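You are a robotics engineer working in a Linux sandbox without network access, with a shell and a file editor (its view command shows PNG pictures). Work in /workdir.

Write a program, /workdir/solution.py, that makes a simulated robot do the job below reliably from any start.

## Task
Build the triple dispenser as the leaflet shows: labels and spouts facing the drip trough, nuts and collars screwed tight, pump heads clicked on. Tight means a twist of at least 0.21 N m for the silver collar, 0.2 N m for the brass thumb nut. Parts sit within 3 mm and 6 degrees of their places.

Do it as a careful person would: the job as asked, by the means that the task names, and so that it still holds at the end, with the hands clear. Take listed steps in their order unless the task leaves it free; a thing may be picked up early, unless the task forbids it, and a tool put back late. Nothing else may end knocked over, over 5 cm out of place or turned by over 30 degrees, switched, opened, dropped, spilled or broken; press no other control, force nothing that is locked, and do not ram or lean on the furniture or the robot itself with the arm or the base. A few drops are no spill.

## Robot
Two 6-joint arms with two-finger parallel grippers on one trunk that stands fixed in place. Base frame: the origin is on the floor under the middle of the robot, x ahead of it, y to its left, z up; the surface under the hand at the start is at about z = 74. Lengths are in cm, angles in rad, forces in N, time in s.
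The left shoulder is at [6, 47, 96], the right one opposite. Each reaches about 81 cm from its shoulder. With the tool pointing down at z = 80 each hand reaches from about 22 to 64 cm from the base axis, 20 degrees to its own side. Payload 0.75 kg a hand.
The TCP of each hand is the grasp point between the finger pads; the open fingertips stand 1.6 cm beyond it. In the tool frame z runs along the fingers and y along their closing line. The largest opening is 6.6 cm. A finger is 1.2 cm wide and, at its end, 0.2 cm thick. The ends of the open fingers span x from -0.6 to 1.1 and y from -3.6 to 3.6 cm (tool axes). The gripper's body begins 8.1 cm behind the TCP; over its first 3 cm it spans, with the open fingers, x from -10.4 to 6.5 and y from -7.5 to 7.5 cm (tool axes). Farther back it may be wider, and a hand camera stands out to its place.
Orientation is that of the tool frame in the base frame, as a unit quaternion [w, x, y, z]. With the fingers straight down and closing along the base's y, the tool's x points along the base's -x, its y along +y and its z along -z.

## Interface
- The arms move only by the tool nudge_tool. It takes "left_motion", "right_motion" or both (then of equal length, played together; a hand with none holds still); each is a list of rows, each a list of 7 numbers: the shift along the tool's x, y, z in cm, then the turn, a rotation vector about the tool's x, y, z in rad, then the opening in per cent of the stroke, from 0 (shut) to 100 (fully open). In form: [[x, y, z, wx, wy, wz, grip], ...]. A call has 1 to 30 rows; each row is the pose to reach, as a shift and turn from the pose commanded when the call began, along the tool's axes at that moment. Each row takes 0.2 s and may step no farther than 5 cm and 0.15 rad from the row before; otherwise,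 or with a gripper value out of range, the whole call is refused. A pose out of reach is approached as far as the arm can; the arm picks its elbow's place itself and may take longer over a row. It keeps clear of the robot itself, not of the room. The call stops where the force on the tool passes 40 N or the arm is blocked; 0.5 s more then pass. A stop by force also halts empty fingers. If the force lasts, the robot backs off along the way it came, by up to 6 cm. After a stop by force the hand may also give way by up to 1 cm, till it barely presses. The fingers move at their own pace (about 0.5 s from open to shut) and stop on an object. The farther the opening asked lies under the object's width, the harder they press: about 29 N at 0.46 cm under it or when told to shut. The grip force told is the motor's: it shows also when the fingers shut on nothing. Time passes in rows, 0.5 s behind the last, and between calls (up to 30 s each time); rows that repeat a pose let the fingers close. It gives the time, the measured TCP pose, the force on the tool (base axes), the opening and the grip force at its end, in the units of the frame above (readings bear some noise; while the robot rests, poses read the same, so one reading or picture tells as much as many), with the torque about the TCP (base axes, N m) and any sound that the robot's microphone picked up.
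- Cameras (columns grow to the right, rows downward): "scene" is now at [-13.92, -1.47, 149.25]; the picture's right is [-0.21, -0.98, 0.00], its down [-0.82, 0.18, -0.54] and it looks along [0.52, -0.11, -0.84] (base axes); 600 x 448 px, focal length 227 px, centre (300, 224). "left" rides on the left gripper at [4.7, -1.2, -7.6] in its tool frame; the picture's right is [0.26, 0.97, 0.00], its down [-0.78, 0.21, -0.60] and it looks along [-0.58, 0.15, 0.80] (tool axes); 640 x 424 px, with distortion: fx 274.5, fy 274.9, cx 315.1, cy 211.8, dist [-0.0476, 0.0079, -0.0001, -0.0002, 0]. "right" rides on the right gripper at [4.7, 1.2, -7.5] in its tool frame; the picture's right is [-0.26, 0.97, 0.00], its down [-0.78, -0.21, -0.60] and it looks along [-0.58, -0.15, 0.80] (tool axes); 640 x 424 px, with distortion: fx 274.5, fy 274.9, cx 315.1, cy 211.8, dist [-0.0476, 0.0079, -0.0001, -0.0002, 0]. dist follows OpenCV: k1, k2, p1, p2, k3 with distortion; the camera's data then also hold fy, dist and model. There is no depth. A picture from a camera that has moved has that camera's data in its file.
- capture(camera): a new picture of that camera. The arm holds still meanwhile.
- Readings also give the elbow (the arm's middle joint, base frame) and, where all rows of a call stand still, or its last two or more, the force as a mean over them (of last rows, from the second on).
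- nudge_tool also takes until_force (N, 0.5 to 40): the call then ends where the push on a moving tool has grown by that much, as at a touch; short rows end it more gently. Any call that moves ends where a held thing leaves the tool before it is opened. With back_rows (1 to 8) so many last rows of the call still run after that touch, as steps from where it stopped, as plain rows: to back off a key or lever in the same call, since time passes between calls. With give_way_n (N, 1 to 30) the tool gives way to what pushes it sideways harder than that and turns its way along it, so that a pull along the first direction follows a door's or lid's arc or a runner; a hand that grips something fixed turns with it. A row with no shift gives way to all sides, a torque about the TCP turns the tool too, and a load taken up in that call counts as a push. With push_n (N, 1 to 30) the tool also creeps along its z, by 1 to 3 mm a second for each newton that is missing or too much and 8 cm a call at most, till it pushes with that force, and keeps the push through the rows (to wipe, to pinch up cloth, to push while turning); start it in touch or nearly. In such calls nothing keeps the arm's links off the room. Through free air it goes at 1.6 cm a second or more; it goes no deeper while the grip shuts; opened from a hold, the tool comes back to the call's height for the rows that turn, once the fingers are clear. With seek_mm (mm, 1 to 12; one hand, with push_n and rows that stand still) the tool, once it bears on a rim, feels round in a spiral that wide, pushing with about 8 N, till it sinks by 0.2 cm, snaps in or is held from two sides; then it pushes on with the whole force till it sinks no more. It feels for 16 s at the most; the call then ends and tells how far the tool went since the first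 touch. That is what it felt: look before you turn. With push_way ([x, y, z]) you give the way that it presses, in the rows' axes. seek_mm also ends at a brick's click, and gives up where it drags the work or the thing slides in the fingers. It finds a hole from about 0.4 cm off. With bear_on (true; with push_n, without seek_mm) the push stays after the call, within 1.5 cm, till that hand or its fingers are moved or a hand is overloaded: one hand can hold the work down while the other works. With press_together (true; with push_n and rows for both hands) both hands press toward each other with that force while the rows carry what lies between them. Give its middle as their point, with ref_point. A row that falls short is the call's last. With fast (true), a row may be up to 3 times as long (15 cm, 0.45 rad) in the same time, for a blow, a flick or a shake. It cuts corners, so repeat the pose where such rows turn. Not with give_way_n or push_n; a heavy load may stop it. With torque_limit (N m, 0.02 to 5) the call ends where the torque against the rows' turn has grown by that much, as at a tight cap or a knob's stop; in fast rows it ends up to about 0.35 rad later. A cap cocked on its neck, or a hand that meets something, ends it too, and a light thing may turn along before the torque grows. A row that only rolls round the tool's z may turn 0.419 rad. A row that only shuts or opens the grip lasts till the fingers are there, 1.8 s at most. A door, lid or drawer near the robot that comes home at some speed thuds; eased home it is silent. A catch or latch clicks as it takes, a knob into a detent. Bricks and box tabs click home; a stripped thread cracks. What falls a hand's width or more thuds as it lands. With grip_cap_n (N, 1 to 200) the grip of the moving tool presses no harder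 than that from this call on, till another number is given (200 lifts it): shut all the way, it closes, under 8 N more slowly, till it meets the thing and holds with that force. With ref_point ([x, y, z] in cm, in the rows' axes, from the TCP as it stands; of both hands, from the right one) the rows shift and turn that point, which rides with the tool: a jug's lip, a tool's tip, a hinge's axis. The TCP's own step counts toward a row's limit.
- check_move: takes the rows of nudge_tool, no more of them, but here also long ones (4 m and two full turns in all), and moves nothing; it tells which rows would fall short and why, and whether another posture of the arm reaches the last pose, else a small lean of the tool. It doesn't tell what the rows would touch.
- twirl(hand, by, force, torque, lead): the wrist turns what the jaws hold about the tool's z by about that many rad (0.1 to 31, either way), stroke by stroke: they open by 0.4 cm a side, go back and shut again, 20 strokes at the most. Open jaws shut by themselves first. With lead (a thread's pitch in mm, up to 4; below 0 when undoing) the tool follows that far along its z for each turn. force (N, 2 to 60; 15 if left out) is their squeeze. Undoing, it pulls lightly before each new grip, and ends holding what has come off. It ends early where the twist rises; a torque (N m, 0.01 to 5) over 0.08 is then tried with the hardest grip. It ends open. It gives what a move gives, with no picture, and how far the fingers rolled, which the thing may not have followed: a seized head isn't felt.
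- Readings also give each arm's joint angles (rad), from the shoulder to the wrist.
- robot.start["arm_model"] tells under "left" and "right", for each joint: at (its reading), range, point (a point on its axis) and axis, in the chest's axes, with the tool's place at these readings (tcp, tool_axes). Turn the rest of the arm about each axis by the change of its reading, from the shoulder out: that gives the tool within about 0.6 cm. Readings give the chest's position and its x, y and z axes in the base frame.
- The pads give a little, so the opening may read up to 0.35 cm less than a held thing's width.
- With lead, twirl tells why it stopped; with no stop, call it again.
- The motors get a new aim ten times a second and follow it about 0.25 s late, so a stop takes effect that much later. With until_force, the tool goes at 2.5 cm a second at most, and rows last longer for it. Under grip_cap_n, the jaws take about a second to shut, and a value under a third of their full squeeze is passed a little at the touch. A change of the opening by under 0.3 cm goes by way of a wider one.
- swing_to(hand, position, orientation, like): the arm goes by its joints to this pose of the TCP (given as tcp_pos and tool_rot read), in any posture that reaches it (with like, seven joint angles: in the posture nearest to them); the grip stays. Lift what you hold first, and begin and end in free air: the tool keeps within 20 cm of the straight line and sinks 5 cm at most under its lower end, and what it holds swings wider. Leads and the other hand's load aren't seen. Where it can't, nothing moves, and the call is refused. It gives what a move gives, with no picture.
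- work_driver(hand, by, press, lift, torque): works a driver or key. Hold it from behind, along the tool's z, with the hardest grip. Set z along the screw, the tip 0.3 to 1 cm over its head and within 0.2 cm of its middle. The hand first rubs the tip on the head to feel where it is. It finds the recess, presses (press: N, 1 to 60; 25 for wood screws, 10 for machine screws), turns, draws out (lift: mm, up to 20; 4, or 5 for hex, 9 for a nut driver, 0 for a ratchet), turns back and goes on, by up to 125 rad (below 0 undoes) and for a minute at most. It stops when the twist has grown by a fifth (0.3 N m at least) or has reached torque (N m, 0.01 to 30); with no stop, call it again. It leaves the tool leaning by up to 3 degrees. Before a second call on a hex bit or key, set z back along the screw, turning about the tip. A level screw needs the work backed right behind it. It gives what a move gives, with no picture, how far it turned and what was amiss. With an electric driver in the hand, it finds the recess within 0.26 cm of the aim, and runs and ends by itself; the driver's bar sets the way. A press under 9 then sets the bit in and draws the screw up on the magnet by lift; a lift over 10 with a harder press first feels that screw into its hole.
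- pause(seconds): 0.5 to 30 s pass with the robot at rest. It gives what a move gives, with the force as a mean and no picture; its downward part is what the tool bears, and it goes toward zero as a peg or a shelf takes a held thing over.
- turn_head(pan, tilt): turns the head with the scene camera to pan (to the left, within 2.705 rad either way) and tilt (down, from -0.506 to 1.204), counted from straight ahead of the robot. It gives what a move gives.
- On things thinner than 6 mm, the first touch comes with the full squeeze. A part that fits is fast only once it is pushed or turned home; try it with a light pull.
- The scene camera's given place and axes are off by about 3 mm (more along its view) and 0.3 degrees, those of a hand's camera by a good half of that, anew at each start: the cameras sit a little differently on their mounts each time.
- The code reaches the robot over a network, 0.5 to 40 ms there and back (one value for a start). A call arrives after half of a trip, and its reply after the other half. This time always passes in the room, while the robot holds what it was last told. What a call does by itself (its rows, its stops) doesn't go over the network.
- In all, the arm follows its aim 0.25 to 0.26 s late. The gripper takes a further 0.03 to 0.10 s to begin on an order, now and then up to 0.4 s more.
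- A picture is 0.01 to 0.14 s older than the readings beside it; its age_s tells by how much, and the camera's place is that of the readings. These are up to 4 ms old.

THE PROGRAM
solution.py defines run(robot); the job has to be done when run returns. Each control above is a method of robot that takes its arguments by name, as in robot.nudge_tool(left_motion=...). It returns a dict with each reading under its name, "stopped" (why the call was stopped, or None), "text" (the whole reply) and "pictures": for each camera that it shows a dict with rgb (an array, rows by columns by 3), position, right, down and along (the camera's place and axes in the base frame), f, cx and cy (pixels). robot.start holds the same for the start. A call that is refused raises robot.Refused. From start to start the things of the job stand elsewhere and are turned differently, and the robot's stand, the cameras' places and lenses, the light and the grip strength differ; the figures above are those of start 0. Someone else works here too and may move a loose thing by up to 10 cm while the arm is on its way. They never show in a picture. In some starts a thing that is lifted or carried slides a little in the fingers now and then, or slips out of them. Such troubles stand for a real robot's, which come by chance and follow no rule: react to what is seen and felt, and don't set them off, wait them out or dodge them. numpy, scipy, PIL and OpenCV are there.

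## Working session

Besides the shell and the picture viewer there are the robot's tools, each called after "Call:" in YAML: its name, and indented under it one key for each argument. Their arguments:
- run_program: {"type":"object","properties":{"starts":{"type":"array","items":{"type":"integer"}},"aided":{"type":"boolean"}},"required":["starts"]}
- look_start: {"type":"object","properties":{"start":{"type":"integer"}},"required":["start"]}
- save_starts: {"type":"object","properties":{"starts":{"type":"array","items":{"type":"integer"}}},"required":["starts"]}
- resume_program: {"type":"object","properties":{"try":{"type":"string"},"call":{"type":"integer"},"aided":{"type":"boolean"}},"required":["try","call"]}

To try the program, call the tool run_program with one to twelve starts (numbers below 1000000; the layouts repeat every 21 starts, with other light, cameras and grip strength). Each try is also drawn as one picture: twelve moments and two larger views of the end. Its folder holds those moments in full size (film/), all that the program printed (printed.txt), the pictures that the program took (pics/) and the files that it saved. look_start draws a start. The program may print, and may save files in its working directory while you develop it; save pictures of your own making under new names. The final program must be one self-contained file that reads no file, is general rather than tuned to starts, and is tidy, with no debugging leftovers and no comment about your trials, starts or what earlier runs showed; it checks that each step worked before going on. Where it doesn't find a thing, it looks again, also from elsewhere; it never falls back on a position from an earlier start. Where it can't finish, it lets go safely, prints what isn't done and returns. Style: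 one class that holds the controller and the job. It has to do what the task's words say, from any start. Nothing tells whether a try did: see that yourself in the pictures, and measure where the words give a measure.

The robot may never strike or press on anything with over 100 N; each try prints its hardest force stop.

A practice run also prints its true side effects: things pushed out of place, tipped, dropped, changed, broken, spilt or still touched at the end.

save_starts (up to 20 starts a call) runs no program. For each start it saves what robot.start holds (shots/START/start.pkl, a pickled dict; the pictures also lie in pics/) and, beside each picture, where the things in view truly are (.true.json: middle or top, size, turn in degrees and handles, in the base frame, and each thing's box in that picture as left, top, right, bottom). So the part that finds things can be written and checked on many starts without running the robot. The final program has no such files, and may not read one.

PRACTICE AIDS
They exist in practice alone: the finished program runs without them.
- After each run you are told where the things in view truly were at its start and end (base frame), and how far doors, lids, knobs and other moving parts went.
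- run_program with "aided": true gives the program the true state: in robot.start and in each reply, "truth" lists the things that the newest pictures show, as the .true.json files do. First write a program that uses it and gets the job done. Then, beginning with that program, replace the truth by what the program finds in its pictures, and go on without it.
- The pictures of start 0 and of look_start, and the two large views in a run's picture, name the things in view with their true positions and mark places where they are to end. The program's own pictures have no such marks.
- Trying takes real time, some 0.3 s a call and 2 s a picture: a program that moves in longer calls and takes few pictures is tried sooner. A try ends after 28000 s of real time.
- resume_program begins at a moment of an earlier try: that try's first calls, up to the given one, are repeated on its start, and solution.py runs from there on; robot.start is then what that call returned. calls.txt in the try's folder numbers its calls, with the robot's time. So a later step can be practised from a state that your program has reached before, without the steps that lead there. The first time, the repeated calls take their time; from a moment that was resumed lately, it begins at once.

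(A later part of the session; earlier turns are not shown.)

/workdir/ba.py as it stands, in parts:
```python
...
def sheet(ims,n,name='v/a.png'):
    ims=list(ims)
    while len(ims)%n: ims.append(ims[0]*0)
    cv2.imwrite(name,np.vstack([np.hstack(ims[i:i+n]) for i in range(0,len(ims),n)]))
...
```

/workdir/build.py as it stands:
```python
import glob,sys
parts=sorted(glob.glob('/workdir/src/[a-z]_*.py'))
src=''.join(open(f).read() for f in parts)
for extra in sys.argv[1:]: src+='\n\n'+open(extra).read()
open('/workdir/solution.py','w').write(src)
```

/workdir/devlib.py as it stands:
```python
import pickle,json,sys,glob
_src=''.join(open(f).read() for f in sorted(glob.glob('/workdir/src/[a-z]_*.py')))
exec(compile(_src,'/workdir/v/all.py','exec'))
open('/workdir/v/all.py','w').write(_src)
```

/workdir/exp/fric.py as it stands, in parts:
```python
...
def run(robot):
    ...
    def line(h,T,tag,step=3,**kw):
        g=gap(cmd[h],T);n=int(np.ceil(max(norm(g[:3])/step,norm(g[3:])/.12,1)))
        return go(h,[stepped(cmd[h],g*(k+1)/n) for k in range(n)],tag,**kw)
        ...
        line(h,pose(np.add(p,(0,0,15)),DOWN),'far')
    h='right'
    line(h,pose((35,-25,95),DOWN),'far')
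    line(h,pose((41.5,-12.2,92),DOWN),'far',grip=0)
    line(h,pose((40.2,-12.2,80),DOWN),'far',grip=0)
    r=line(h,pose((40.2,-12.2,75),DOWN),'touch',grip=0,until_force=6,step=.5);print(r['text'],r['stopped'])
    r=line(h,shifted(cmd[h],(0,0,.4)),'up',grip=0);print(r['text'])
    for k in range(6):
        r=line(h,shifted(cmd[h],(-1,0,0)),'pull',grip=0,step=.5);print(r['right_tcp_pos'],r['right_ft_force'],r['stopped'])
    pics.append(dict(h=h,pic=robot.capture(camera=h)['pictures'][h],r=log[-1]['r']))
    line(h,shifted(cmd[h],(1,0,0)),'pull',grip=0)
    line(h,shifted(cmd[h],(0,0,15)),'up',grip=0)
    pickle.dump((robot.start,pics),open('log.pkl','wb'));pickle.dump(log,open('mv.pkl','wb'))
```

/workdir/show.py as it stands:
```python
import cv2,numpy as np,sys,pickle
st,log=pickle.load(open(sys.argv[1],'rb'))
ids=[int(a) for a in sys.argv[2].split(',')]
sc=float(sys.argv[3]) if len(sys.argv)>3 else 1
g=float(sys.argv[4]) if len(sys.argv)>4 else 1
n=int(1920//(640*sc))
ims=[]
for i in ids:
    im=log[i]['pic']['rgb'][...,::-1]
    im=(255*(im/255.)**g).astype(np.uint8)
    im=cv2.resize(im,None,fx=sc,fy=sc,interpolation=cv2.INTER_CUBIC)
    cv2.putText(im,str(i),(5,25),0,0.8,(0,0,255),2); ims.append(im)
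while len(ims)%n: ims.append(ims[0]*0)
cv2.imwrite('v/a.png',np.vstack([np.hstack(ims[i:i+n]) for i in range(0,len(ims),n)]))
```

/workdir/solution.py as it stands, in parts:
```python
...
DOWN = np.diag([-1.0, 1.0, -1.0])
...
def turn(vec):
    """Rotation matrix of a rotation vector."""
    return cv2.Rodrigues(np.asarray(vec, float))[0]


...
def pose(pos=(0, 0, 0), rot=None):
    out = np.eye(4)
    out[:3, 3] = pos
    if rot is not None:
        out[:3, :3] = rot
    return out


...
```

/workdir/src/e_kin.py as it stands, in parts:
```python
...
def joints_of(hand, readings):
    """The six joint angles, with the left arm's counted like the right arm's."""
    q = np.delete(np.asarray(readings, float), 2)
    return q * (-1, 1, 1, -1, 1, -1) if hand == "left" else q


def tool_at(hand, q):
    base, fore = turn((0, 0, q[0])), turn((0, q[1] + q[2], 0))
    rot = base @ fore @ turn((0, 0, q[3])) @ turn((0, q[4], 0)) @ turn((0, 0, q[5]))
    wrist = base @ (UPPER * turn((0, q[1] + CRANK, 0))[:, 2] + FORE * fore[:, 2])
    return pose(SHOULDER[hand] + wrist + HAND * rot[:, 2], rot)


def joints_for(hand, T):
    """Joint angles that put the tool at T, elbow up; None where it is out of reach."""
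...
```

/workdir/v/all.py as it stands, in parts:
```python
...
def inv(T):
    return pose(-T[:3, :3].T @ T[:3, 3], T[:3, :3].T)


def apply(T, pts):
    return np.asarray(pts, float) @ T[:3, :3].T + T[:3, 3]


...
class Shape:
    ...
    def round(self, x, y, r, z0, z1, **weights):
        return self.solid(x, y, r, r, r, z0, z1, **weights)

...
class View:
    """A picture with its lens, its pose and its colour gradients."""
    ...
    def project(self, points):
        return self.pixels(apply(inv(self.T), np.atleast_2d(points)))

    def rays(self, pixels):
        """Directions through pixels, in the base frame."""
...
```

```bash
cd /workdir; cat > t2.py <<'E'
from devlib import *
np.set_printoptions(precision=2,suppress=True,linewidth=200)
log=pickle.load(open('runs/005_start0/mv.pkl','rb'))
last=None
for i,l in enumerate(log[:150]):
    h=l['h'];r=l['r'];q=joints_of(h,r[h+'_joint angles']);qc=joints_for(h,l['cmd'])
    T=tool_at(h,q)
    if h=='right' and (i<40 or 52<i<90 or i>96 and i<128): print(i,l['tag'][:4],r['clock'],'dcmd',np.round((qc-last)*1e3).astype(int) if last is not None else '','err',np.round((q-qc)*1e3).astype(int),'p',np.array(r[h+'_tcp_pos'])-l['cmd'][:3,3],'F',r[h+'_ft_force'])
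    last=qc
e=[tool_at(l['h'],joints_of(l['h'],l['r'][l['h']+'_joint angles']))[:3,3]-l['r'][l['h']+'_tcp_pos'] for l in log]
print(np.mean(e,0),np.std(e,0))
E
python3 t2.py
```

```text
1 swin 3.1 dcmd [ 607  311  -99    0 -212  607] err [-3  6 14  0  6 -6] p [-0.41 -0.37 -0.62] F [-3.0, -2.0, -0.6]
2 paus 4.6 dcmd [0 0 0 0 0 0] err [-3  6 13  0  6 -6] p [-0.36 -0.3  -0.62] F [-3.1, -2.3, -0.3]
3 paus 6.1 dcmd [0 0 0 0 0 0] err [-3  6 11  0  5 -6] p [-0.33 -0.28 -0.61] F [-3.4, -0.8, -0.2]
4 paus 7.6 dcmd [0 0 0 0 0 0] err [-3  6 11  0  5 -6] p [-0.31 -0.27 -0.6 ] F [-2.1, -2.7, 0.0]
5 paus 9.1 dcmd [0 0 0 0 0 0] err [-3  8 11  0  5 -6] p [-0.29 -0.26 -0.61] F [-3.0, -1.7, -0.2]
6 ax0 9.9 dcmd [-2  6 -8  0  3 -2] err [ 0  3 14  0  2 -3] p [-0.38 -0.23 -0.58] F [-3.4, -2.5, -0.8]
7 ax0 10.6 dcmd [-2  6 -8  0  3 -2] err [ 2  4 15  0  0 -1] p [-0.42 -0.13 -0.58] F [-3.4, -2.4, -1.4]
8 ax0 11.3 dcmd [-2  6 -8  0  3 -2] err [ 4  5 12  0  0  0] p [-0.41 -0.1  -0.56] F [-4.5, -1.5, -1.8]
9 ax0 12.0 dcmd [-2  6 -8  0  3 -2] err [ 4  4 13  0  1  0] p [-0.41 -0.03 -0.58] F [-4.1, -2.6, -1.3]
10 ax0 12.8 dcmd [-2  6 -8  0  3 -2] err [3 6 8 0 2 0] p [-0.32 -0.04 -0.54] F [-3.7, -2.7, -1.5]
11 ax0 13.5 dcmd [-2  6 -8  0  3 -2] err [4 7 9 0 3 0] p [-0.31 -0.03 -0.54] F [-4.2, -1.8, -1.3]
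12 ax0 14.2 dcmd [-2  6 -8  0  3 -2] err [ 4  7 11  0  1  0] p [-0.36 -0.01 -0.56] F [-4.0, -2.1, -1.2]
13 ax0 14.9 dcmd [-2  6 -8  0  3 -2] err [3 8 9 0 0 0] p [-0.26 -0.03 -0.6 ] F [-4.5, -2.6, -1.0]
14 ax0 15.7 dcmd [ 2 -6  8  0 -3  2] err [ 0 14  1  0  3 -3] p [-0.06 -0.03 -0.6 ] F [-0.5, -0.7, 1.3]
15 ax0 16.4 dcmd [ 2 -6  8  0 -3  2] err [-2 19 -5  0  6 -5] p [ 0.01  0.   -0.71] F [3.0, 1.9, 0.9]
16 ax0 17.1 dcmd [ 2 -6  8  0 -3  2] err [ 0 25 -2  0  7 -4] p [-0.05 -0.04 -0.97] F [4.0, 1.6, -0.2]
17 ax0 17.9 dcmd [ 2 -6  8  0 -3  2] err [-1 30 -3  0  8 -7] p [-0.01 -0.1  -1.15] F [4.5, 2.5, 0.0]
18 ax0 18.6 dcmd [ 2 -6  8  0 -3  2] err [-3 32 -5  0  7 -7] p [ 0.05 -0.13 -1.25] F [4.0, 2.7, 0.5]
19 ax0 19.3 dcmd [ 2 -6  8  0 -3  2] err [-3 31 -1  0  5 -6] p [-0.05 -0.14 -1.3 ] F [5.2, 2.0, 0.5]
20 ax0 20.0 dcmd [ 2 -6  8  0 -3  2] err [-1 31 -4  0  7 -5] p [-0.04 -0.11 -1.26] F [4.9, 2.7, 0.4]
21 ax0 20.8 dcmd [ 2 -6  8  0 -3  2] err [-4 30 -1  0  8 -8] p [-0.02 -0.17 -1.23] F [5.2, 2.8, 0.6]
22 ax1 21.5 dcmd [ 4  3 -5  0  2  4] err [-3 26  4  0  4 -7] p [-0.11 -0.22 -1.21] F [1.8, 1.1, 0.1]
23 ax1 22.2 dcmd [ 4  3 -5  0  2  4] err [-4 23  9  0  2 -7] p [-0.19 -0.31 -1.21] F [1.1, 0.4, -0.7]
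24 ax1 23.0 dcmd [ 4  3 -5  0  2  4] err [-4 19 12  0  1 -8] p [-0.24 -0.36 -1.17] F [-1.7, -1.4, -1.6]
25 ax1 23.7 dcmd [ 4  3 -5  0  2  4] err [-5 16 14  0 -1 -8] p [-0.24 -0.35 -1.09] F [-3.2, -1.9, -0.5]
26 ax1 24.4 dcmd [ 4  3 -5  0  2  4] err [-4 13 15  0 -2 -7] p [-0.27 -0.28 -0.96] F [-2.9, -2.0, -1.5]
27 ax1 25.1 dcmd [ 4  4 -5  0  2  4] err [ 0  9 11  0  2 -5] p [-0.23 -0.21 -0.7 ] F [-2.8, -2.3, -1.8]
28 ax1 25.9 dcmd [ 4  4 -5  0  2  4] err [ 0  5 16  0  0 -4] p [-0.32 -0.22 -0.66] F [-4.0, -1.9, -1.2]
29 ax1 26.6 dcmd [ 4  4 -5  0  2  4] err [-2  6 15  0 -1 -6] p [-0.29 -0.3  -0.68] F [-4.3, -1.7, -1.0]
30 ax1 27.3 dcmd [-4 -4  5  0 -2 -4] err [ 2  9 10  0  0 -2] p [-0.28 -0.09 -0.67] F [-2.1, -1.2, -1.6]
31 ax1 28.1 dcmd [-4 -4  5  0 -2 -4] err [ 4 13  4  0  2  0] p [-0.22  0.03 -0.66] F [-0.3, -0.2, -0.5]
32 ax1 28.8 dcmd [-4 -4  5  0 -2 -4] err [ 3 17 -1  0  4  0] p [-0.14  0.13 -0.68] F [2.8, 1.8, 0.7]
33 ax1 29.5 dcmd [-4 -3  5  0 -2 -4] err [ 4 20  1  0  5  0] p [-0.25  0.06 -0.87] F [3.0, 2.5, 1.1]
34 ax1 30.2 dcmd [-4 -3  5  0 -2 -4] err [ 3 23  3  0  5 -1] p [-0.27  0.03 -1.05] F [4.0, 2.6, 0.4]
35 ax1 31.0 dcmd [-4 -3  5  0 -2 -4] err [ 3 25  2  0  4  0] p [-0.17  0.06 -1.14] F [3.0, 2.8, 0.8]
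36 ax1 31.7 dcmd [-4 -3  5  0 -2 -4] err [ 2 28  2  0  4  0] p [-0.2   0.   -1.29] F [4.2, 2.8, -0.4]
37 ax1 32.4 dcmd [-4 -3  5  0 -2 -4] err [ 3 30  2  0  3  1] p [-0.21  0.06 -1.34] F [4.9, 2.5, -0.1]
38 ax2 33.1 dcmd [ 0 -2 -4  0  6  0] err [ 3 28  9  0 -4 -1] p [-0.19 -0.01 -1.42] F [2.7, 1.9, -0.6]
39 ax2 33.9 dcmd [ 0 -2 -5  0  6  0] err [ 3 30 11  0 -3 -1] p [-0.31 -0.04 -1.61] F [1.7, 1.1, -2.1]
53 ax2 44.0 dcmd [ 0  2  4  0 -6  0] err [ 1 16  1  0  6 -1] p [-0.14 -0.01 -0.69] F [2.0, 1.7, 0.3]
54 yaw 44.8 dcmd [ 0  0  0  0  0 -5] err [ 1 16  1  0  6  4] p [-0.14 -0.02 -0.7 ] F [2.9, 1.4, 1.3]
55 yaw 45.5 dcmd [ 0  0  0  0  0 -5] err [ 1 16  4  0  1  2] p [-0.15 -0.02 -0.79] F [3.1, 2.7, 0.8]
56 yaw 46.2 dcmd [ 0  0  0  0  0 -5] err [ 1 16  6  0 -1  7] p [-0.16 -0.03 -0.8 ] F [2.7, 2.1, 1.0]
57 yaw 46.9 dcmd [ 0  0  0  0  0 -5] err [ 1 16  6  0 -2  5] p [-0.14 -0.02 -0.83] F [2.9, 1.7, 1.5]
58 yaw 47.7 dcmd [ 0  0  0  0  0 -5] err [ 1 16  6 -3 -2  7] p [-0.11 -0.09 -0.84] F [1.2, 0.7, -1.8]
59 yaw 48.4 dcmd [0 0 0 0 0 5] err [ 1 16  6 -3 -1  2] p [-0.12 -0.09 -0.84] F [0.3, 0.3, -0.5]
60 yaw 49.1 dcmd [0 0 0 0 0 5] err [-1 15  6  2  1 -5] p [-0.2  -0.09 -0.82] F [-0.1, 0.1, -0.2]
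61 yaw 49.9 dcmd [0 0 0 0 0 5] err [-1 15  6  2  1 -5] p [-0.2  -0.09 -0.82] F [1.2, 0.8, 0.0]
62 yaw 50.6 dcmd [0 0 0 0 0 5] err [-1 15  6  2  1 -5] p [-0.2  -0.09 -0.82] F [-0.4, 1.4, -0.2]
63 yaw 51.3 dcmd [0 0 0 0 0 5] err [-1 15  6  2  1 -4] p [-0.2  -0.09 -0.81] F [0.6, -0.1, -1.1]
64 rand 52.0 dcmd [ -4 -16 -10  -6  10 -13] err [ 1 30  7  4  6 -1] p [-0.3  -0.05 -1.47] F [1.2, 0.4, -2.1]
65 paus 53.5 dcmd [0 0 0 0 0 0] err [ 1 28  7  4  4 -1] p [-0.24 -0.05 -1.4 ] F [2.2, 0.8, -0.1]
66 rand 54.5 dcmd [ 27 106 -88 -38   2  46] err [-3  4 14  6  2 -3] p [-0.33 -0.22 -0.59] F [-5.1, -2.2, -1.5]
67 paus 56.0 dcmd [0 0 0 0 0 0] err [-3  6 12  5  2 -3] p [-0.28 -0.22 -0.58] F [-3.9, -3.5, -0.8]
68 rand 56.9 dcmd [  30 -170  277   14 -113   41] err [ -3  36 -11   1  10  -2] p [ 0.09 -0.05 -1.11] F [4.0, 2.4, -0.3]
69 paus 58.4 dcmd [0 0 0 0 0 0] err [-3 32 -6  1  9 -2] p [-0.01 -0.1  -1.13] F [3.9, 2.5, 0.1]
70 rand 59.4 dcmd [ -41  100 -202   55   64  -78] err [ 4  4 18 -9 -3  7] p [-0.39 -0.19 -0.72] F [-3.1, -1.7, -1.3]
71 paus 60.9 dcmd [0 0 0 0 0 0] err [ 4  6 15 -6 -1  5] p [-0.37 -0.15 -0.7 ] F [-3.1, -2.2, -0.5]
72 rand 61.7 dcmd [-11  31 -14 -57  25   8] err [ 1  4 15  8 -5 -3] p [-0.35 -0.07 -0.64] F [-4.2, -3.3, -1.4]
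73 paus 63.2 dcmd [0 0 0 0 0 0] err [ 1  6 11  2 -3 -3] p [-0.26 -0.12 -0.59] F [-4.3, -1.9, -1.0]
74 rand 64.1 dcmd [  4 -97 111  50 -20 -14] err [-3 31 -4 -2  6 -5] p [ 0.09 -0.17 -1.1 ] F [4.6, 2.0, -0.8]
75 paus 65.7 dcmd [0 0 0 0 0 0] err [-3 29 -4 -2  6 -5] p [ 0.02 -0.17 -1.11] F [5.0, 3.5, 0.1]
76 rand 66.4 dcmd [ -6 -29  -8   3 -16 -41] err [ 3 31  5 -2 12  5] p [-0.3  -0.14 -1.47] F [0.8, 0.7, -1.1]
77 paus 67.9 dcmd [0 0 0 0 0 0] err [ 1 31  3 -2 10  3] p [-0.26 -0.16 -1.43] F [1.5, 1.2, -1.7]
78 rand 68.8 dcmd [  -6  177 -233   -7  154  -16] err [-2  1 21  4 -6 -4] p [-0.34 -0.22 -0.67] F [-4.3, -1.5, -1.0]
79 paus 70.3 dcmd [0 0 0 0 0 0] err [-2  2 17  4 -5 -4] p [-0.29 -0.2  -0.62] F [-4.5, -2.2, -0.6]
80 rand 71.1 dcmd [ 27  17 -32 -45  -9  73] err [ -3   5  15   5   4 -11] p [-0.41 -0.3  -0.65] F [-4.5, -2.7, -1.1]
81 paus 72.6 dcmd [0 0 0 0 0 0] err [-3  5 14  5  4 -9] p [-0.36 -0.28 -0.63] F [-3.9, -3.6, -0.4]
82 rand 73.5 dcmd [  19 -193  281   28 -148   54] err [-4 28 -6  3 11 -8] p [ 0.03 -0.11 -1.  ] F [4.5, 2.5, 0.1]
83 paus 75.0 dcmd [0 0 0 0 0 0] err [-4 25  1  3  9 -8] p [-0.08 -0.17 -1.02] F [4.2, 3.1, 0.4]
84 rand 76.0 dcmd [-63  17 -92  -5 132 -74] err [ 0  6 15  1 -2 -2] p [-0.25 -0.17 -0.7 ] F [-3.0, -1.2, -0.6]
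85 paus 77.5 dcmd [0 0 0 0 0 0] err [ 0  6 11  1  0 -2] p [-0.24 -0.16 -0.61] F [-2.6, -2.1, -0.7]
86 rand 78.4 dcmd [  59  176 -203  -47   48   37] err [-4 -1 22  4 -6 -8] p [-0.34 -0.29 -0.64] F [-3.8, -2.9, -0.6]
87 paus 79.9 dcmd [0 0 0 0 0 0] err [-4  5 15  4 -2 -8] p [-0.25 -0.22 -0.64] F [-4.4, -3.4, -0.7]
88 rand 80.8 dcmd [ -50 -110  105   10  -29  -59] err [ 0 32 -4 -2  8  4] p [ 0.04 -0.03 -1.26] F [4.5, 2.7, 1.2]
89 paus 82.3 dcmd [0 0 0 0 0 0] err [ 0 32 -2 -2  8  4] p [-0.01 -0.05 -1.29] F [4.2, 3.7, -0.2]
97 rand 92.6 dcmd [  9  27  24 -42 -33 -10] err [ 4  2 -2  7  4  6] p [-0.04  0.21 -0.01] F [0.6, 0.5, 0.7]
98 rand 93.3 dcmd [-20 -54 -31   2  48 -12] err [ 8 14 17  0 -5  9] p [-0.29  0.2  -0.86] F [-0.5, 0.4, -2.4]
99 rand 94.1 dcmd [ 34 -48  85  44 -22  39] err [-1 11  0 -6  5 -2] p [-0.05 -0.14 -0.26] F [2.7, 0.9, 0.9]
100 rand 95.0 dcmd [ -74  104 -151   19   74 -106] err [ 6 -6 19 -3 -4  6] p [-0.41  0.06 -0.41] F [-3.2, 0.4, -2.1]
101 rand 95.7 dcmd [116   1  45 -66 -68 187] err [-4 -1  0  9  4 -8] p [-0.09  0.08  0.09] F [1.2, -0.5, 1.7]
102 far 98.1 dcmd [-108  830 -883   44   50 -140] err [ 3 -1 28 -2 -9  1] p [-0.51  0.09 -0.84] F [-5.4, 0.6, -0.3]
103 rand 98.9 dcmd [ 20 -68 131 -34 -92  20] err [-2 36 -2  6  6 -7] p [-0.17 -0.02 -1.7 ] F [7.4, -1.1, 0.0]
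104 rand 99.6 dcmd [  -7  116 -210   67  164  -45] err [ 5  2 25 -7 -9  1] p [-0.39  0.11 -0.76] F [-5.8, -0.8, -0.9]
105 rand 100.3 dcmd [   9 -126  194  -19  -99   33] err [-2 31 -2  3  7 -5] p [-0.11 -0.08 -1.4 ] F [6.2, -1.1, 1.0]
106 rand 101.5 dcmd [-29  85 -61 -17 -57 -46] err [ 2  1 22 -1  0  4] p [-0.6   0.04 -0.71] F [-4.9, 0.2, -0.1]
107 rand 102.2 dcmd [ 14 -11 -17 -12  53  93] err [-4 12 14  4 -2 -9] p [-0.34 -0.14 -1.02] F [-4.5, -0.9, -1.2]
108 far 104.9 dcmd [ 580  241 -447   16  205  532] err [  3   2  27  -2 -11  -1] p [-0.36 -0.05 -0.86] F [-6.0, -4.1, -1.5]
109 rand 105.7 dcmd [ 13  74 -95 -48  76  19] err [  0  -3  33   3 -16  -3] p [-0.31 -0.09 -0.83] F [-6.2, -5.2, -1.3]
110 rand 106.6 dcmd [-11 -99  79  49 -33  28] err [ 1 35  4  0  3 -4] p [-0.16 -0.   -2.02] F [7.9, 5.2, 0.1]
111 rand 107.3 dcmd [ -12  212 -370   17  177  -64] err [  2  -9  53  -1 -22   6] p [-0.35 -0.12 -1.08] F [-5.3, -3.6, -1.8]
112 rand 108.1 dcmd [   5 -231  515  -27 -371   20] err [-2 39 -1  7  5 -6] p [-0.18 -0.1  -2.1 ] F [6.9, 4.3, -0.4]
113 rand 108.8 dcmd [ -3  -5 -62  -3 125 -27] err [  1  31  33   0 -17   9] p [-0.4  -0.18 -2.65] F [1.6, 1.0, -1.6]
114 far 111.2 dcmd [ 468 -247  441   12 -186  484] err [-1 39 -5  2  5 -9] p [ 0.04 -0.07 -1.75] F [2.1, 6.2, 0.4]
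115 rand 111.9 dcmd [ 46  26 -54 -60  17  96] err [ 1 14 11  6 -3 -4] p [-0.21 -0.13 -0.97] F [-2.2, -5.1, -2.2]
116 rand 112.6 dcmd [ -62  -51  103   49 -104  -92] err [-2 34 -1 -6  7  3] p [ 0.1  -0.24 -1.56] F [3.1, 5.9, -0.1]
117 rand 113.3 dcmd [ 52  36 -46 -41  67  21] err [ 0  3 17  8 -3 -6] p [-0.29 -0.3  -0.66] F [-3.0, -4.2, -0.9]
118 rand 114.0 dcmd [-43   5 -36  21  63 -68] err [-2  5 11 -3  0  3] p [-0.07 -0.32 -0.58] F [-1.8, -4.1, -1.0]
119 rand 115.0 dcmd [ 25  52 -54  34 -43  43] err [-3  7  8 -1 13 -7] p [-0.05 -0.49 -0.59] F [-2.1, -4.7, -1.0]
120 far 119.5 dcmd [-1640  -552  1164    -3  -594 -1623] err [-5  4  6  2  8 -7] p [-0.46  0.13 -0.25] F [-2.8, 0.9, -0.4]
121 rand 120.2 dcmd [-79  62 -32 109  22 -96] err [  0   5   5 -10   0   2] p [-0.27  0.04 -0.21] F [-1.8, 2.1, 0.6]
122 rand 121.0 dcmd [ 73 -45  37 -81   4  76] err [-11  18  -6   6   1 -11] p [-0.05 -0.15 -0.3 ] F [3.1, -1.7, -3.3]
123 rand 121.7 dcmd [   7   12   -5 -109  -45   33] err [ -8   5   1   9  11 -13] p [-0.33  0.04 -0.14] F [0.1, 0.6, 1.5]
124 rand 122.6 dcmd [ -90  -35  101  134 -167 -110] err [  0  13  -1 -10   9   8] p [-0.28  0.03 -0.32] F [2.6, -1.4, -2.3]
125 rand 123.5 dcmd [ 131   43 -184 -102  273  166] err [ -7  -7  23   1 -13  -6] p [-0.6   0.18 -0.36] F [-1.8, 1.8, -0.7]
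126 far 124.7 dcmd [ -67 -147 -163   50  269  -94] err [ 4 23 13 -3 -6  2] p [-0.3   0.23 -0.95] F [1.0, 0.1, -2.2]
127 far 126.0 dcmd [   0  272  177    0 -450    0] err [4 0 0 0 7 0] p [-0.06  0.15  0.  ] F [0.8, -0.5, 1.2]
[-0.   -0.    0.01] [0.03 0.03 0.03]
```

```bash
cd /workdir
cat > exp/grip.py <<'E'
import pickle,time
def quat(R):
    x,y,z,w=Rotation.from_matrix(R).as_quat(); return [float(w),float(x),float(y),float(z)]
def run(robot):
    pics=[];t0=time.time()
    def swing(h,T):
        return robot.swing_to(hand=h,position=T[:3,3].tolist(),orientation=quat(T[:3,:3]))
    swing('right',pose((36,-30,105),DOWN))
    swing('left',pose((34,20,105),DOWN))
    swing('left',pose((33,12,106),turn((0,0,-np.pi/2))@turn((0,-.95,0))@DOWN))
    for a in (0,45,90,135,180,-60):
        r=swing('right',pose((34,-12,102),turn((0,0,np.radians(a)))@DOWN));r=robot.pause(seconds=.5)
        pics.append(dict(h='left',pic=robot.capture(camera='left')['pictures']['left'],r={k:v for k,v in r.items() if k!='pictures'}))
    swing('left',pose((30,55,105),DOWN));swing('right',pose((30,-65,105),DOWN))
    for pan,tilt in ((0,.95),(0,.8)):
        r=robot.turn_head(pan=pan,tilt=tilt)
        pics.append(dict(h='scene',pic=robot.capture(camera='scene')['pictures']['scene']))
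    r=robot.check_move(right_motion=[[0,0,0,0,0,0,100]]);print(r)
    pickle.dump((robot.start,pics),open('log.pkl','wb'));print(time.time()-t0)
E
python3 build.py exp/grip.py; python3 show.py runs/005_start0/log.pkl 0,2,4,5,6,11 1 0.5; cp v/a.png v/b.png
```

```text
(no output)
```

Call:
run_program:
  starts: [0]

```text
start 0: the program ran to its end; ended at 28 s after 28 calls; force stops 0; side effects: none; picture: runs/006_start0/film.png
truly, at the start (base frame, cm): dispenser rack middle [43.5, -12.2, 80.2], turned -90.0 degrees; shampoo bottle middle [41.1, 8.0, 80.3], turned -99.0 degrees; white pump middle [55.4, -35.7, 81.5], turned 86.0 degrees; conditioner bottle middle [67.8, 19.1, 80.3], turned -175.0 degrees; white pump middle [55.0, -41.2, 81.5], turned 86.0 degrees; body wash bottle middle [43.3, 37.8, 80.3], turned -125.0 degrees; white pump middle [54.5, -46.6, 81.5], turned 86.0 degrees; spacer sleeve middle [34.4, 33.1, 78.3], turned 102.0 degrees; spacer sleeve middle [47.5, 24.7, 78.3], turned 85.0 degrees; lock bar middle [63.0, -7.0, 75.6], turned -89.0 degrees; drip trough middle [30.8, -12.3, 75.3], turned -87.0 degrees; drip grid middle [31.3, -33.9, 75.7], turned -106.0 degrees; silver collar middle [57.1, -27.0, 74.9], turned -100.0 degrees; black pump head middle [64.5, -32.5, 75.0], turned 179.0 degrees; silver collar middle [42.0, -52.9, 74.9], turned -157.0 degrees; black pump head middle [32.5, -52.5, 75.0], turned -21.0 degrees
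truly, at the end (base frame, cm): dispenser rack middle [43.5, -12.2, 80.2], turned -90.0 degrees; shampoo bottle middle [41.1, 8.0, 80.3], turned -99.0 degrees; white pump middle [55.4, -35.7, 81.5], turned 86.0 degrees; conditioner bottle middle [67.8, 19.1, 80.3], turned -175.0 degrees; white pump middle [55.0, -41.2, 81.5], turned 86.0 degrees; body wash bottle middle [43.3, 37.8, 80.3], turned -125.0 degrees; white pump middle [54.5, -46.6, 81.5], turned 86.0 degrees; spacer sleeve middle [34.4, 33.1, 78.3], turned 102.0 degrees; spacer sleeve middle [47.5, 24.7, 78.3], turned 85.0 degrees; lock bar middle [63.0, -7.0, 75.6], turned -89.0 degrees; drip trough middle [30.8, -12.3, 75.3], turned -87.0 degrees; drip grid middle [31.3, -33.9, 75.7], turned -106.0 degrees; silver collar middle [57.1, -27.0, 74.9], turned -100.0 degrees; black pump head middle [64.5, -32.5, 75.0], turned 179.0 degrees; silver collar middle [42.0, -52.9, 74.9], turned -157.0 degrees; black pump head middle [32.5, -52.5, 75.0], turned -21.0 degrees
{'stopped': None, 'text': 'every row is in reach', 'every row is in reach': '', 'pictures': {}}
25.1441650390625
```

```bash
cd /workdir; python3 show.py runs/006_start0/log.pkl 0,1,2,3,4,5 1 0.45
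```

```text
(no output)
```

View /workdir/v/a.png

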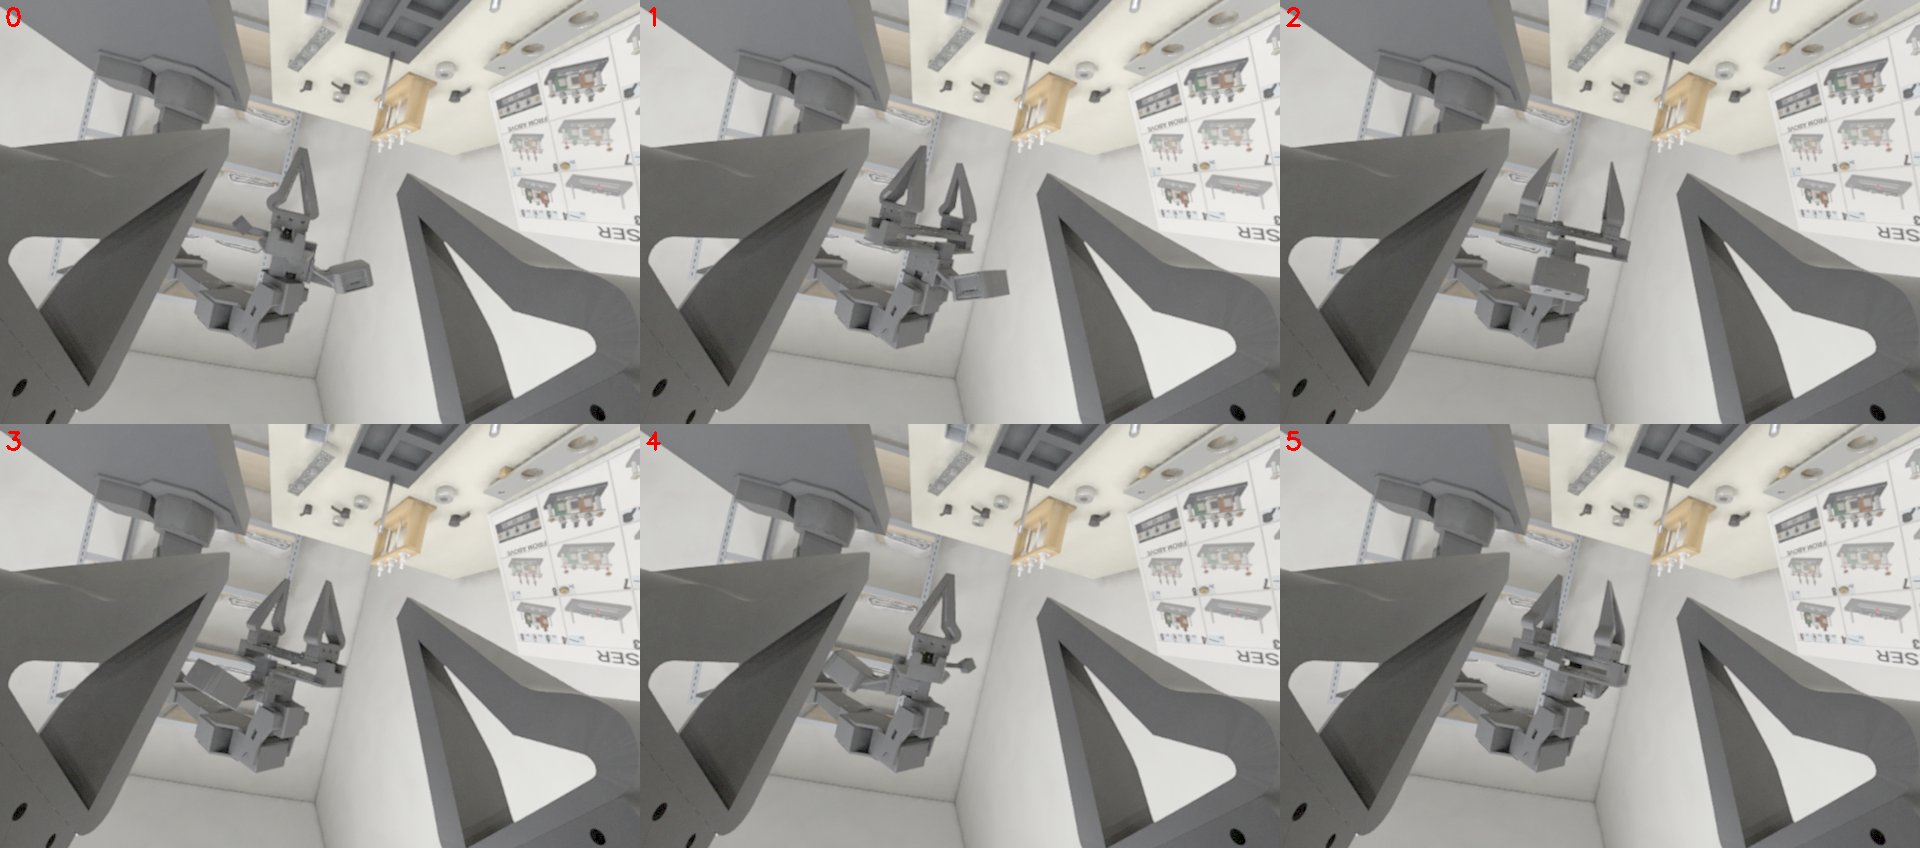

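View /workdir/v/b.png

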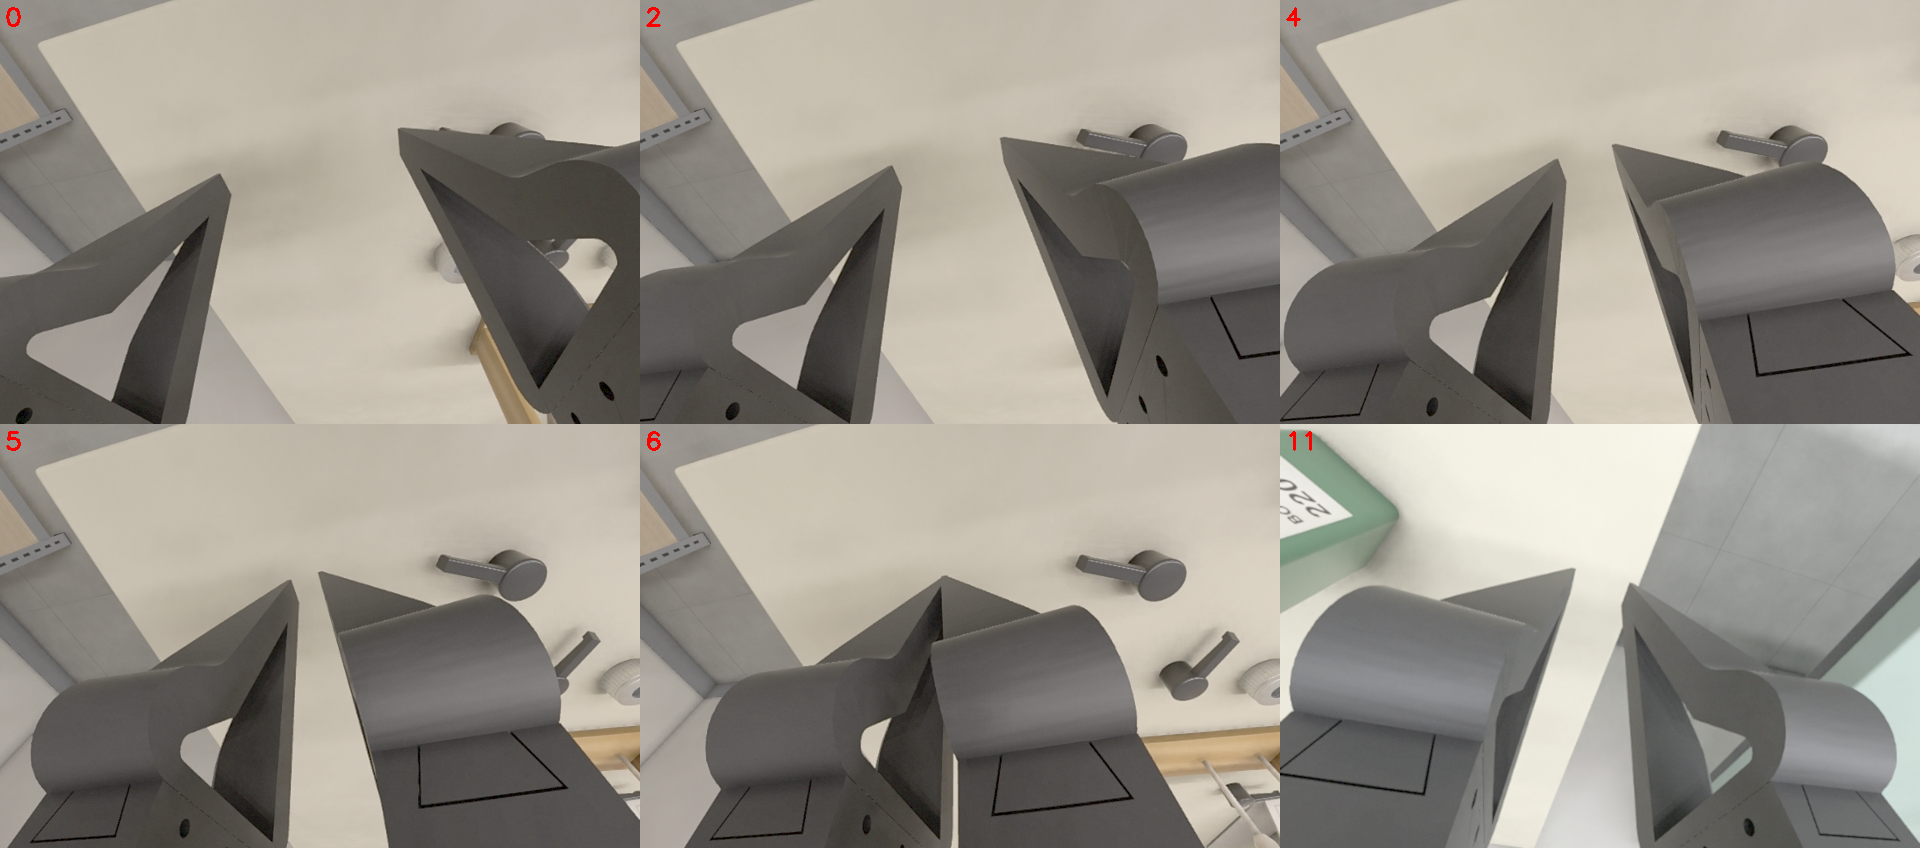

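```bash
cd /workdir; cat > t3.py <<'E'
from ba import *
st,log=pickle.load(open('runs/006_start0/log.pkl','rb'))
ims=[]
for i,ax,c in ((0,0,0),(0,0,-3.5),(2,1,0)):
    l=log[i];v=View(l['pic']);w,x,y,z=l['r']['right_tool_rot'];T=pose(l['r']['right_tcp_pos'],Rotation.from_quat([x,y,z,w]).as_matrix())
    S=24;a,b=np.meshgrid(np.arange(-13,13,1/S),np.arange(-26,4,1/S))
    P=np.zeros(a.shape+(3,));P[...,ax]=a;P[...,2]=b;P[...,1-ax]=c
    px=v.project(apply(T,P.reshape(-1,3))).reshape(a.shape+(2,)).astype(np.float32)
    im=cv2.remap((255*(v.rgb[...,::-1]/255.)**.45).astype(np.uint8),px,None,cv2.INTER_CUBIC)
    print(apply(inv(T),v.T[:3,3]))
    for k in range(-12,13,2): cv2.line(im,((k+13)*S,0),((k+13)*S,30*S),(0,0,255) if k==0 else (255,128,0),1);cv2.putText(im,str(k),((k+13)*S,12),0,.4,(0,0,0))
    for k in range(-24,4,2): cv2.line(im,(0,(k+26)*S),(26*S,(k+26)*S),(0,0,255) if k==0 else (255,128,0),1);cv2.putText(im,str(k),(0,(k+26)*S),0,.4,(0,0,0))
    ims.append(im)
sheet(ims,3)
# triangulate finger features from two openings (right camera)
st,log=pickle.load(open('runs/005_start0/log.pkl','rb'))
l=log[0];v=View(l['pic']);w,x,y,z=l['r']['right_tool_rot'];T=pose(l['r']['right_tcp_pos'],Rotation.from_quat([x,y,z,w]).as_matrix());v.T=inv(T)@v.T
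print(v.T)
def ony(p,y):
    r=v.rays(np.array(p,float));return np.round(v.T[:3,3]+r*((y-v.T[1,3])/r[:,1:2]),2)
print(ony([(399,128),(400,155),(420,169),(539,388),(540,412),(520,177),(545,167),(580,166),(640,200),(640,300),(606,391),(547,411)],3.31))
print(ony([(220,174),(231,195),(208,217),(186,424),(111,313),(27,350),(110,402),(100,268),(60,275),(24,415)],-3.31))
E
python3 t3.py
```

```text
[ 1.80345667 32.78103271 -4.81015995]
[ 1.80345667 32.78103271 -4.81015995]
[-32.77927907   2.38670177  -4.68237317]
[[-2.56190923e-01 -7.74158530e-01 -5.78830529e-01  4.71316100e+00]
 [ 9.66626095e-01 -2.04900614e-01 -1.53784691e-01  1.24979702e+00]
 [ 4.50999727e-04 -5.98910935e-01  8.00815514e-01 -7.58693092e+00]
 [ 0.00000000e+00  0.00000000e+00  0.00000000e+00  1.00000000e+00]]
[[ 0.54  3.31  2.2 ]
 [-0.69  3.31  2.46]
 [ 0.14  3.31 -0.23]
 [-0.37  3.31 -6.05]
 [-0.78  3.31 -6.24]
 [ 2.45  3.31 -4.64]
 [ 2.79  3.31 -5.  ]
 [ 3.02  3.31 -5.4 ]
 [ 3.04  3.31 -5.99]
 [ 2.29  3.31 -6.34]
 [ 1.07  3.31 -6.58]
 [-0.52  3.31 -6.3 ]]
[[ 0.94 -3.31  1.12]
 [ 0.01 -3.31  1.12]
 [ 0.53 -3.31 -0.89]
 [-1.49 -3.31 -5.73]
 [ 1.54 -3.31 -4.9 ]
 [ 2.3  -3.31 -5.94]
 [ 0.66 -3.31 -6.  ]
 [ 2.22 -3.31 -4.44]
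 [ 2.64 -3.31 -4.95]
 [ 1.8  -3.31 -6.52]]
```

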